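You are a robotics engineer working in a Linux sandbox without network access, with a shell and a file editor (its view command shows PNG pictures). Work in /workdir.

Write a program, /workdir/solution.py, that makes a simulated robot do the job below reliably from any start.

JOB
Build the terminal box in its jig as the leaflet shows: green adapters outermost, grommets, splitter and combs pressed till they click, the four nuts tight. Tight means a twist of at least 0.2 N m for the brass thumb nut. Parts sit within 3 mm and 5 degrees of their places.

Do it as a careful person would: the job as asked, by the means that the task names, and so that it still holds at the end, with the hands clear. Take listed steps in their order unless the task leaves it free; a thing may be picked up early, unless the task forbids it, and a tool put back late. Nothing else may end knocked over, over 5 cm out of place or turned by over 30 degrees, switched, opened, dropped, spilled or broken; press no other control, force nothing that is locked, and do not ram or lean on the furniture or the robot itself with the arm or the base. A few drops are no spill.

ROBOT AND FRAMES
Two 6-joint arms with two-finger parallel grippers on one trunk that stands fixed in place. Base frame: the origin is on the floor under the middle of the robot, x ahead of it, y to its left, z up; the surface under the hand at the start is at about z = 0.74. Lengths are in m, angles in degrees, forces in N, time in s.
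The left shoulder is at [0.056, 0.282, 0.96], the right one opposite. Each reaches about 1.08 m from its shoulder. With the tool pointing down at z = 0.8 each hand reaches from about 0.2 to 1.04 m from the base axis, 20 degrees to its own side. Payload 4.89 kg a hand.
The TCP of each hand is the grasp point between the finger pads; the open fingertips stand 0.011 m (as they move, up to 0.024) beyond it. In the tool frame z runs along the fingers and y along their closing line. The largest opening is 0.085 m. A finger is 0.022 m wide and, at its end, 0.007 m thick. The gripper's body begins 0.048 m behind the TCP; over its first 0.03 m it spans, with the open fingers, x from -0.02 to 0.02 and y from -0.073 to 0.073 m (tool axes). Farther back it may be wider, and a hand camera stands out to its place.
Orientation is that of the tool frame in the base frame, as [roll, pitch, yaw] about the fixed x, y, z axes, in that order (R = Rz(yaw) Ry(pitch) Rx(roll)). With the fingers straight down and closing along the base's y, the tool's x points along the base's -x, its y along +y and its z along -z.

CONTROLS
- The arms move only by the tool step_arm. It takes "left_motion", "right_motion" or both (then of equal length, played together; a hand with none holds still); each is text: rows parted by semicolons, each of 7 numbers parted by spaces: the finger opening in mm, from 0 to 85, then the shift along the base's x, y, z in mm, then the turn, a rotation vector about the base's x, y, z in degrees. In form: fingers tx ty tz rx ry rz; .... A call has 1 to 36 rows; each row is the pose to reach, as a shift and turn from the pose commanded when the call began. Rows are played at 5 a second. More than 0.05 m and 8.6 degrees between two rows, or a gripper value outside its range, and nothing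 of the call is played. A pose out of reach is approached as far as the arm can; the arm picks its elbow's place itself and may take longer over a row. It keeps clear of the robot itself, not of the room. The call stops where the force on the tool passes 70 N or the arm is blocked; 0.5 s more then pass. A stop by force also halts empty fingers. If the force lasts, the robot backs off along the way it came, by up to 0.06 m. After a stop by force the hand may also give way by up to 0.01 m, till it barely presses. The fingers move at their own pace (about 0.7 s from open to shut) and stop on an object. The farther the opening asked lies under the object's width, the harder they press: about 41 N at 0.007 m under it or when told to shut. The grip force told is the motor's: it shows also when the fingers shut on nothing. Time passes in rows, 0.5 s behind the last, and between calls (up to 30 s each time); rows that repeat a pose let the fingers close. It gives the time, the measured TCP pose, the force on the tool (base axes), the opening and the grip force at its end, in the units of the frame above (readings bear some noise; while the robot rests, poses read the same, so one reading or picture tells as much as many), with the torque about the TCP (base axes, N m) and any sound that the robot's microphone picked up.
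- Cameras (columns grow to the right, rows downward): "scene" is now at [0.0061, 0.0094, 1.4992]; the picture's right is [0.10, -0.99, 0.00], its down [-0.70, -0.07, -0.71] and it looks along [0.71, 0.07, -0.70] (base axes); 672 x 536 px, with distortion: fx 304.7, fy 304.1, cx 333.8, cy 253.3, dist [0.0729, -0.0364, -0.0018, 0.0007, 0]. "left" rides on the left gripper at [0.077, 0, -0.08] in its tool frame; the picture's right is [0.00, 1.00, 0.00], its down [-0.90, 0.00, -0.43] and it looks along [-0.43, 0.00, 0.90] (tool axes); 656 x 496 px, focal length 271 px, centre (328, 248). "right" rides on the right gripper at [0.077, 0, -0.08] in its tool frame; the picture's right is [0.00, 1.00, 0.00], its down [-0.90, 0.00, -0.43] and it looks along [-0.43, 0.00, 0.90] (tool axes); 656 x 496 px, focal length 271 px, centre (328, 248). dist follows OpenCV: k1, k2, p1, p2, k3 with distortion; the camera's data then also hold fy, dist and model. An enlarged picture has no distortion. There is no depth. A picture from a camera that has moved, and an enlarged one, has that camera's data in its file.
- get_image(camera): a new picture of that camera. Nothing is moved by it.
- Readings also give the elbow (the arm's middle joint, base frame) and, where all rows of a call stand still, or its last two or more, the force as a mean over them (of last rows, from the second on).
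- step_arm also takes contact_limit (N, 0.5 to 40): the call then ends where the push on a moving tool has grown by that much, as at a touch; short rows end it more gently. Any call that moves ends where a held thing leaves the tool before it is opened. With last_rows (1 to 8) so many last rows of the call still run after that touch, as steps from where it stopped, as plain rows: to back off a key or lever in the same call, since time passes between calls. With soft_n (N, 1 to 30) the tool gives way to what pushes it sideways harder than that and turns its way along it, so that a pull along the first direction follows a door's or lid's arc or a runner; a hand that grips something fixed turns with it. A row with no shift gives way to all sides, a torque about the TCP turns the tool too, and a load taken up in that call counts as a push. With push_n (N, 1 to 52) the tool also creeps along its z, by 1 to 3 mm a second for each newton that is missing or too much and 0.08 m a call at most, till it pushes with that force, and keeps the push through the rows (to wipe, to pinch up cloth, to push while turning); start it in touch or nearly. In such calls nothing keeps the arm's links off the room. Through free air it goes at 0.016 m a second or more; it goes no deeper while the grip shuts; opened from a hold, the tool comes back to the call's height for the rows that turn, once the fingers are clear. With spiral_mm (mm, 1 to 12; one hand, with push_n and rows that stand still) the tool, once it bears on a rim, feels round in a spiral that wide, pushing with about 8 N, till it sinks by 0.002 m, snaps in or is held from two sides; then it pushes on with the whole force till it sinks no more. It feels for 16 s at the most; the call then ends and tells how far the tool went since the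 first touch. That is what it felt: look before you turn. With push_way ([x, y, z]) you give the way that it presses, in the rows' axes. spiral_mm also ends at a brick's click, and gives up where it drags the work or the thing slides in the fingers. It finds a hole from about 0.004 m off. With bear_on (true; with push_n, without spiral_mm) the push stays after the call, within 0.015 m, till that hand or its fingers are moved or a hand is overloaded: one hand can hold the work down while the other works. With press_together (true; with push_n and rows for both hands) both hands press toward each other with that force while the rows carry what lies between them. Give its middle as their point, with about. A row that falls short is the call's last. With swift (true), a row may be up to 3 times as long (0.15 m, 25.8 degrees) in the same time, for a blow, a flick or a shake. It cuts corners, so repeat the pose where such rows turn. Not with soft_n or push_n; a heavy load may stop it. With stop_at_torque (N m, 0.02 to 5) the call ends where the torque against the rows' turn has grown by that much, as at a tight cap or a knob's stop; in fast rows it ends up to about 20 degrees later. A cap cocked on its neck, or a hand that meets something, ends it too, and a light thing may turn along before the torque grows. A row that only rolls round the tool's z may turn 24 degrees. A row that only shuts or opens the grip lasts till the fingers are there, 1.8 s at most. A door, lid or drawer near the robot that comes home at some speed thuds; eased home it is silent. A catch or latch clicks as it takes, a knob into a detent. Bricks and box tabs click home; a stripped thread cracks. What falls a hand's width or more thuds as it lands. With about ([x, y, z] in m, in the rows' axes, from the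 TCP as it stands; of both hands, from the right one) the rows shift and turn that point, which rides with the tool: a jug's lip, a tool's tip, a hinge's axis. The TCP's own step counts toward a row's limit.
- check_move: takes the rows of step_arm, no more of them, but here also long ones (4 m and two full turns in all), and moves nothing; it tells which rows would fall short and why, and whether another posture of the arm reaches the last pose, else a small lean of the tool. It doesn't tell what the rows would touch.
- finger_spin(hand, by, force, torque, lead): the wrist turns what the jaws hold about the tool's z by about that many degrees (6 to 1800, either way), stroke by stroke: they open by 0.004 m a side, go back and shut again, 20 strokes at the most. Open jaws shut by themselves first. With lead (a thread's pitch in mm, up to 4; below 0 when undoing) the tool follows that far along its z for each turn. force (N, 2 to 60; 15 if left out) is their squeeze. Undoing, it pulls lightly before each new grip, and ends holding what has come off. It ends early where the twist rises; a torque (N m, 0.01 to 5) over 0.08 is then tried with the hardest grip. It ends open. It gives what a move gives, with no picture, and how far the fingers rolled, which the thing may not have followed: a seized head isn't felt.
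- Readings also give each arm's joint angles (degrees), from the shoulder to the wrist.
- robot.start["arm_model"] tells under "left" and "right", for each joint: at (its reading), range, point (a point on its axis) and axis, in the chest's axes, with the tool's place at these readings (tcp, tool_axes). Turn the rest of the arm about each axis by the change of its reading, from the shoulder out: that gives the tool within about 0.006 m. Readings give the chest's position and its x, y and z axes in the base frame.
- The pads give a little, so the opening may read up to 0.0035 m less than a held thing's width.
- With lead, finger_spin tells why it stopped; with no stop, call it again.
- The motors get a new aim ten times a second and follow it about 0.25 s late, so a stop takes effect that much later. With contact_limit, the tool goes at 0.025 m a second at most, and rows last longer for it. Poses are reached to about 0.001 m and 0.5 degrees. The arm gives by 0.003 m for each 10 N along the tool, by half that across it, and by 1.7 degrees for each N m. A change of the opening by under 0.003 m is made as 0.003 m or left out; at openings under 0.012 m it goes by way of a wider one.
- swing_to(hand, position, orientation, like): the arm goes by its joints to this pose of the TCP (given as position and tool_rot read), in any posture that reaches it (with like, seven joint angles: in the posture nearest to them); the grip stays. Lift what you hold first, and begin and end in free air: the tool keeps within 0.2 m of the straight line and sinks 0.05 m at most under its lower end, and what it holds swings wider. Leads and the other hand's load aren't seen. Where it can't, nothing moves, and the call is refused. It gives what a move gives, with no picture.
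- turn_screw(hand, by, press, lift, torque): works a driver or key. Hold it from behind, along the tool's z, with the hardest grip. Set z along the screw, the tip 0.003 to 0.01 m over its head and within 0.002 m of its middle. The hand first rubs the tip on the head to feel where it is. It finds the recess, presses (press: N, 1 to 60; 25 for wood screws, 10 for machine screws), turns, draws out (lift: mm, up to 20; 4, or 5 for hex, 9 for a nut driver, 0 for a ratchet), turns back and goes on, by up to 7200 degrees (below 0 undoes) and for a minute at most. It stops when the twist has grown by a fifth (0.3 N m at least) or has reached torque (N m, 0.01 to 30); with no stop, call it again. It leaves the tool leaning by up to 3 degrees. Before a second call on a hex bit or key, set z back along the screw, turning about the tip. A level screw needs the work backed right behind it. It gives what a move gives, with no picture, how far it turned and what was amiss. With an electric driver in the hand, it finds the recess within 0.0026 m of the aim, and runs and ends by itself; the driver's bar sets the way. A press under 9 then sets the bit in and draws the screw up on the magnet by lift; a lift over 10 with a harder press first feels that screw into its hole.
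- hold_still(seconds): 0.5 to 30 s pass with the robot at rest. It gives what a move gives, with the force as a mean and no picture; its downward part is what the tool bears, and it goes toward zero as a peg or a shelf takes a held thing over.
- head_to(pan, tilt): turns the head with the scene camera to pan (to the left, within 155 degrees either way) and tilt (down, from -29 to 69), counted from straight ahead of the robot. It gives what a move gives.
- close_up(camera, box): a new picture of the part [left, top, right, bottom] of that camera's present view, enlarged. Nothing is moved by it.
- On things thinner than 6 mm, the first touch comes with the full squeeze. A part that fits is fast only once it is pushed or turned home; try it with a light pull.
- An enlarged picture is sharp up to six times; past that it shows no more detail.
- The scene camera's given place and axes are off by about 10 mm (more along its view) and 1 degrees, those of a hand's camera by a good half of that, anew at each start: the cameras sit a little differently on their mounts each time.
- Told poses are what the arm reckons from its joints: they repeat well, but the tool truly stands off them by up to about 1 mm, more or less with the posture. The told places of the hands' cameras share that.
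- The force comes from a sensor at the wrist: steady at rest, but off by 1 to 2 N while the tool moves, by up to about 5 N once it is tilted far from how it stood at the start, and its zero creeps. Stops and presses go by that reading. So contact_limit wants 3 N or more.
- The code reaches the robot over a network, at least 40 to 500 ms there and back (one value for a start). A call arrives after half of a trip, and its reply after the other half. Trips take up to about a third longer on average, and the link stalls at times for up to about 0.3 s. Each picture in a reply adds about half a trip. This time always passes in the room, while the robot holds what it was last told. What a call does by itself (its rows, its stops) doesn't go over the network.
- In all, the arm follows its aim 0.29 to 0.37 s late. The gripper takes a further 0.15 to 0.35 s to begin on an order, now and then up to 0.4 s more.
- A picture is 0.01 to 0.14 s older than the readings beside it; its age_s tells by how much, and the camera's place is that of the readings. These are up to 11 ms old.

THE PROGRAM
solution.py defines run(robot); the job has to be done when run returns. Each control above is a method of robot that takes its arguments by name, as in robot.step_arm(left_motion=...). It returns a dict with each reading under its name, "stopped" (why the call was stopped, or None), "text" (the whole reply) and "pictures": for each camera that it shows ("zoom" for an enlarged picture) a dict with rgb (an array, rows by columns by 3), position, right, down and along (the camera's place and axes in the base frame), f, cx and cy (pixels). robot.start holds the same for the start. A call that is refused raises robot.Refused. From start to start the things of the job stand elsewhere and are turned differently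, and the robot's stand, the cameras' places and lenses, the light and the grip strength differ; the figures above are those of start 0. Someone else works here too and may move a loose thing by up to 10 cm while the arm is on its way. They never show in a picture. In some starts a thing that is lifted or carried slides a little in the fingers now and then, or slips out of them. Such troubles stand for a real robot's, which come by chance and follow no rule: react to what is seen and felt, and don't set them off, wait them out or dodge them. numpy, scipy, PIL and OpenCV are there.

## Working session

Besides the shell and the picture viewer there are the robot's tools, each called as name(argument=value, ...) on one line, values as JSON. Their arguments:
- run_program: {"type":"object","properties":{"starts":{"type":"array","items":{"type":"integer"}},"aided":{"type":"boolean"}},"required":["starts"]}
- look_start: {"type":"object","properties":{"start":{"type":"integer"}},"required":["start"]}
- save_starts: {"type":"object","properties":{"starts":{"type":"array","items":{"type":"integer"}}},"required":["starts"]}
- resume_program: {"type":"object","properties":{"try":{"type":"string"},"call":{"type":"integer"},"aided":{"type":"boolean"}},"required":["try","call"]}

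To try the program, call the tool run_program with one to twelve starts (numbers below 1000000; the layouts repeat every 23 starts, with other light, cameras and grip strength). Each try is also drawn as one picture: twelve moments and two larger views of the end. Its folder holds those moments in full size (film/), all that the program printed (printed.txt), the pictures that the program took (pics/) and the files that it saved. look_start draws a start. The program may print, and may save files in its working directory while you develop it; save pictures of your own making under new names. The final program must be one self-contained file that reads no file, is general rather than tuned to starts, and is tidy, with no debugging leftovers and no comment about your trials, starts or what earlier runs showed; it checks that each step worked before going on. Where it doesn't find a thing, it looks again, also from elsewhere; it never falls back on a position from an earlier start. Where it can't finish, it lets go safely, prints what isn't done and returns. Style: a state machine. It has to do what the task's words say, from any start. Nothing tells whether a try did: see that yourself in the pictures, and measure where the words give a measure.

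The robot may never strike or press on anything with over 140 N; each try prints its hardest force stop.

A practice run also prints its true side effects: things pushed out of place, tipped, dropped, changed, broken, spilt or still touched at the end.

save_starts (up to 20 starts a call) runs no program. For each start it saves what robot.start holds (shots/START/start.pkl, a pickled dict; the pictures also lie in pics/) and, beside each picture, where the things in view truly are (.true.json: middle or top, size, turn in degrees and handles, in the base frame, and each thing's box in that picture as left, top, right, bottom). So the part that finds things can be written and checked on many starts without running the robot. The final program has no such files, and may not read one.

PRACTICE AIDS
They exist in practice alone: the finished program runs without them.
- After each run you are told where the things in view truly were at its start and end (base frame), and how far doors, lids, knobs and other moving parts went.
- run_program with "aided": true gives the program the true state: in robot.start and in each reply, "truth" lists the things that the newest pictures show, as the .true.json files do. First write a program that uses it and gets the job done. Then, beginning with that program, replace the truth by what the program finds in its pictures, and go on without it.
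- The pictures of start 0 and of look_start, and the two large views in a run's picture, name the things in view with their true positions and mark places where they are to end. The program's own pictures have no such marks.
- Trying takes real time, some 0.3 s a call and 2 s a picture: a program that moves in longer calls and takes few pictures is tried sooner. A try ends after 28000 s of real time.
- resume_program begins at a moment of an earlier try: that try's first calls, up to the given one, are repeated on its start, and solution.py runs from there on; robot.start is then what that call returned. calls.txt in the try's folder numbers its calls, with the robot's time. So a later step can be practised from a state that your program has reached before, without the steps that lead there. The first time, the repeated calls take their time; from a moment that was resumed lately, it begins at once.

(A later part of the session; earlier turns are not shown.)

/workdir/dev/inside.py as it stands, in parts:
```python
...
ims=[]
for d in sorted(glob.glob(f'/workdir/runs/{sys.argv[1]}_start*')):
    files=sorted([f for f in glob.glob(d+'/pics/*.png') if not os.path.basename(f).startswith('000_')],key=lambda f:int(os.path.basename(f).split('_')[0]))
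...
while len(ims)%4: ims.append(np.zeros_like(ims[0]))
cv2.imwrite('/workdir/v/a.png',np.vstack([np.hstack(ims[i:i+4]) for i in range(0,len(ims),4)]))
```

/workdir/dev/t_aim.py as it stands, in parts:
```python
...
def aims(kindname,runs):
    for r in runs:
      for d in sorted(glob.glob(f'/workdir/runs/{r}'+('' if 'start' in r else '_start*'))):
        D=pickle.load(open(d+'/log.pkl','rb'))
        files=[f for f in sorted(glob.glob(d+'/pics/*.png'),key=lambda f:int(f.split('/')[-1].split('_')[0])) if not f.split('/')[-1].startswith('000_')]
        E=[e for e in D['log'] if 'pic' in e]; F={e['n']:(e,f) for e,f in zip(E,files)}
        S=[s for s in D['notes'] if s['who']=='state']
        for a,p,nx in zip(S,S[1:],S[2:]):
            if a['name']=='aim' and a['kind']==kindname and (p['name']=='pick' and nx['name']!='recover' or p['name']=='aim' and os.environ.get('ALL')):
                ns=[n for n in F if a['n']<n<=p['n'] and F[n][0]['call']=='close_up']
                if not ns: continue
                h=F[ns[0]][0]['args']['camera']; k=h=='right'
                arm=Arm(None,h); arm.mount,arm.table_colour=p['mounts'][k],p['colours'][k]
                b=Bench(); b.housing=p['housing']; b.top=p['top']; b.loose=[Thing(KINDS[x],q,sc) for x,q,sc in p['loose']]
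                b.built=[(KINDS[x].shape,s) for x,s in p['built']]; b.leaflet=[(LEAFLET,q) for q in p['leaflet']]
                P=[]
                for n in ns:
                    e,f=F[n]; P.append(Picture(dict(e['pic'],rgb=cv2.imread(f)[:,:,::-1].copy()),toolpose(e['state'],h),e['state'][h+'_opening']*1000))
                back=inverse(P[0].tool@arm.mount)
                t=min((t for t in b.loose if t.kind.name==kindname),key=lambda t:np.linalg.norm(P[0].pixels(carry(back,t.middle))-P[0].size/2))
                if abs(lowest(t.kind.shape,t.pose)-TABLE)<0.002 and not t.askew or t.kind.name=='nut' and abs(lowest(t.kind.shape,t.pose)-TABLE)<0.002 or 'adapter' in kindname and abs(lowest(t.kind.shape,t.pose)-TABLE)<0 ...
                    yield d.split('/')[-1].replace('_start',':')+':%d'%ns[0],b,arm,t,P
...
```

```bash
cd /workdir; cat src/*.py | cmp - solution.py && echo "solution.py is the hook-free build"; ls runs/020_start128 runs/020_start128/film; ls runs/020_start128/pics | head -12; for d in runs/020_*; do echo "$d spins=$(grep -c finger_spin $d/calls.txt) notdone=$(grep -c 'Not done' $d/printed.txt) slips=$(grep -c slipped $d/printed.txt) moved=$(grep -c "isn't where" $d/printed.txt)"; done
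cat > dev/inside2.py <<'E'
# inside2.py RUN : the last wide picture of each try that shows the lid inside the gasket (needs no logs)
import sys,glob,cv2,numpy as np,os
ims=[]
for d in sorted(glob.glob(f'/workdir/runs/{sys.argv[1]}_start*')):
    files=sorted([f for f in glob.glob(d+'/pics/*.png') if not os.path.basename(f).startswith('000_')],key=lambda f:int(os.path.basename(f).split('_')[0]))
    best=None
    for f in files[len(files)//2:]:
        im=cv2.imread(f); h,s,v=cv2.split(cv2.cvtColor(im,cv2.COLOR_BGR2HSV))
        warm=(((h<15)|(h>170))&(s>110)&(v>70)).astype(np.uint8)
        cs,_=cv2.findContours(cv2.morphologyEx(warm,cv2.MORPH_CLOSE,np.ones((3,3))),cv2.RETR_EXTERNAL,cv2.CHAIN_APPROX_SIMPLE)
        if not cs: continue
        c=cv2.convexHull(max(cs,key=lambda c:cv2.contourArea(cv2.convexHull(c)))); m=np.zeros_like(warm); cv2.fillConvexPoly(m,c,1)
        green=((h>55)&(h<85)&(s>90)&(m>0)).sum(); inner=(cv2.erode(m,np.ones((41,41)))&warm).sum()
        if green>300 and inner>5000 and m.sum()>0.2*m.size and inner<0.5*m.sum() and (best is None or m.sum()>best[0]): best=(m.sum(),f,im)
    im=cv2.resize(best[2],(407,308),interpolation=cv2.INTER_AREA)
    cv2.putText(im,d.split('start')[-1]+' '+os.path.basename(best[1])[:3],(4,20),0,0.7,(0,0,255),2); ims.append(im)
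while len(ims)%4: ims.append(np.zeros_like(ims[0]))
cv2.imwrite('/workdir/v/a.png',np.vstack([np.hstack(ims[i:i+4]) for i in range(0,len(ims),4)]))
E
python3 dev/inside2.py 020
```

```text
solution.py is the hook-free build
runs/020_start128:
calls.txt
film
film.png
pics
printed.txt
solution.py

runs/020_start128/film:
00_0s.png
01_62s.png
02_138s.png
03_196s.png
04_274s.png
05_385s.png
06_606s.png
07_833s.png
08_1046s.png
09_1249s.png
10_1589s.png
11_1881s.png
000_left.json
000_left.png
000_right.json
000_right.png
000_scene.json
000_scene.png
002_left.json
002_left.png
006_right.json
006_right.png
009_right.json
009_right.png
runs/020_start127 spins=16 notdone=0 slips=0 moved=1
runs/020_start128 spins=16 notdone=0 slips=0 moved=0
runs/020_start129 spins=16 notdone=0 slips=1 moved=1
runs/020_start130 spins=16 notdone=0 slips=0 moved=0
runs/020_start131 spins=16 notdone=0 slips=1 moved=0
runs/020_start132 spins=16 notdone=0 slips=2 moved=1
runs/020_start133 spins=16 notdone=0 slips=3 moved=0
runs/020_start138 spins=16 notdone=0 slips=2 moved=0
runs/020_start139 spins=16 notdone=0 slips=0 moved=0
runs/020_start20 spins=16 notdone=0 slips=0 moved=0
runs/020_start21 spins=16 notdone=0 slips=2 moved=0
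runs/020_start22 spins=16 notdone=0 slips=4 moved=1
```

View /workdir/v/a.png

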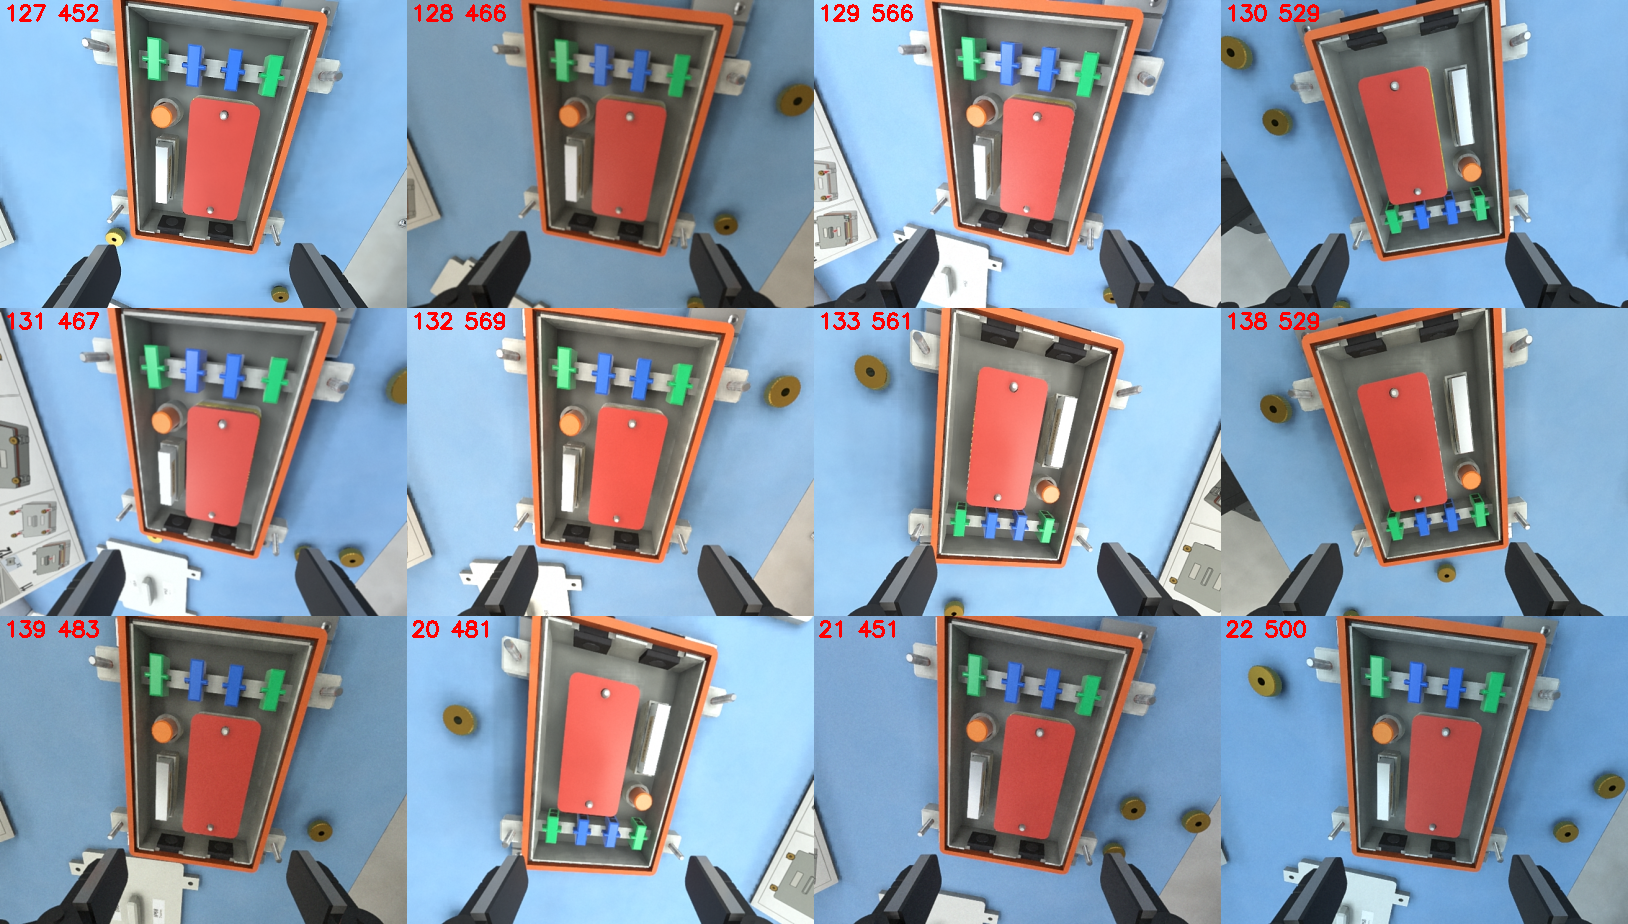

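View /workdir/runs/020_start22/film.png

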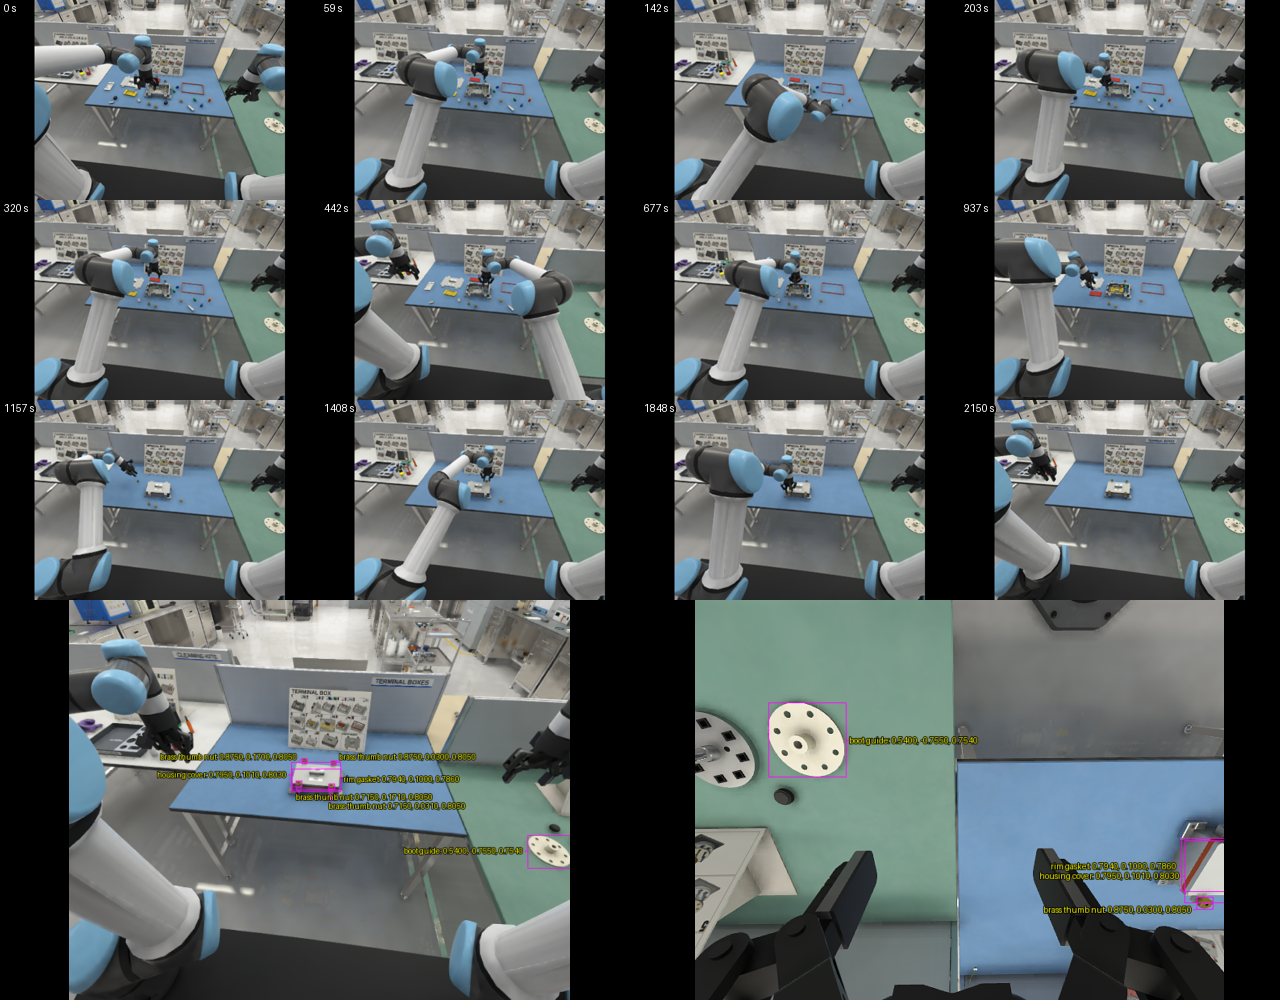

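```bash
cd /workdir && cat > dev/combs.py <<'E'
import sys,glob,cv2,numpy as np,os
ims=[]
for d in sorted(glob.glob(f'/workdir/runs/{sys.argv[1]}_start*')):
    files=sorted([f for f in glob.glob(d+'/pics/*.png') if not os.path.basename(f).startswith('000_')],key=lambda f:int(os.path.basename(f).split('_')[0]))
    C=[l.split()[-1] for l in open(d+'/calls.txt')]
    F=dict(zip([i for i,c in enumerate(C) if c in('get_image','close_up')],files))
    checks=[i for i in range(len(C)-1) if C[i]=='close_up' and C[i+1]=='get_image']
    print(d.split('start')[-1],'seat checks passed:',len(checks))
    for k in (9,11):
        im=cv2.resize(cv2.imread(F[checks[k]]),(270,204),interpolation=cv2.INTER_AREA)
        cv2.putText(im,d.split('start')[-1],(4,18),0,0.6,(0,0,255),2); ims.append(im)
cv2.imwrite('/workdir/v/b.png',np.vstack([np.hstack(ims[i:i+6]) for i in range(0,len(ims),6)]))
E
python3 dev/combs.py 020; cmp solution.py runs/020_start22/solution.py && echo "same file as tried"
```

```text
127 seat checks passed: 19
128 seat checks passed: 19
129 seat checks passed: 19
130 seat checks passed: 19
131 seat checks passed: 19
132 seat checks passed: 19
133 seat checks passed: 19
138 seat checks passed: 19
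139 seat checks passed: 19
20 seat checks passed: 19
21 seat checks passed: 19
22 seat checks passed: 19
same file as tried
```

View /workdir/v/b.png

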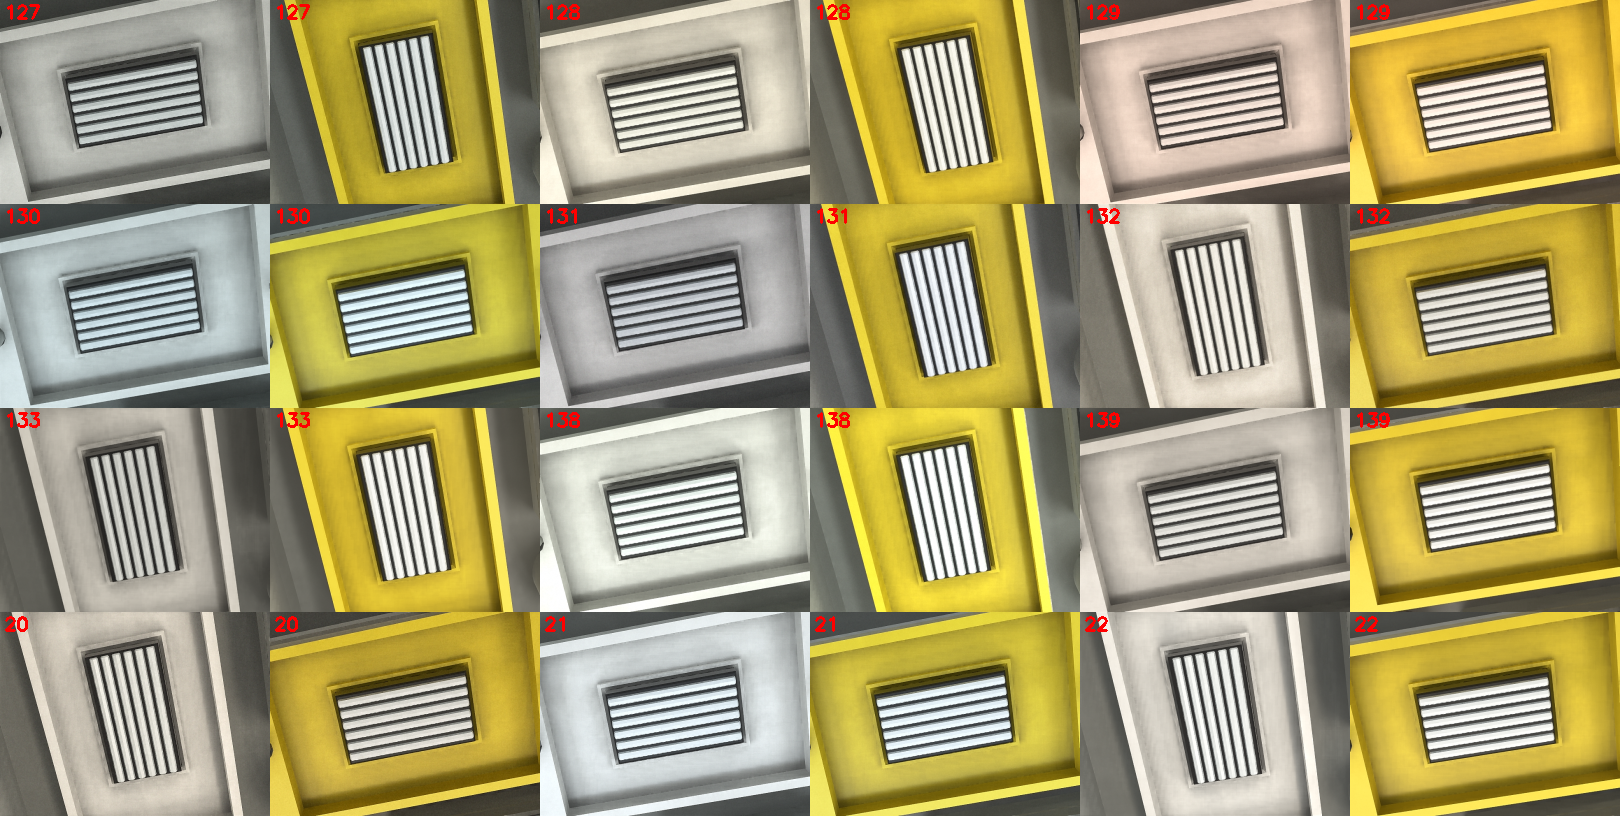

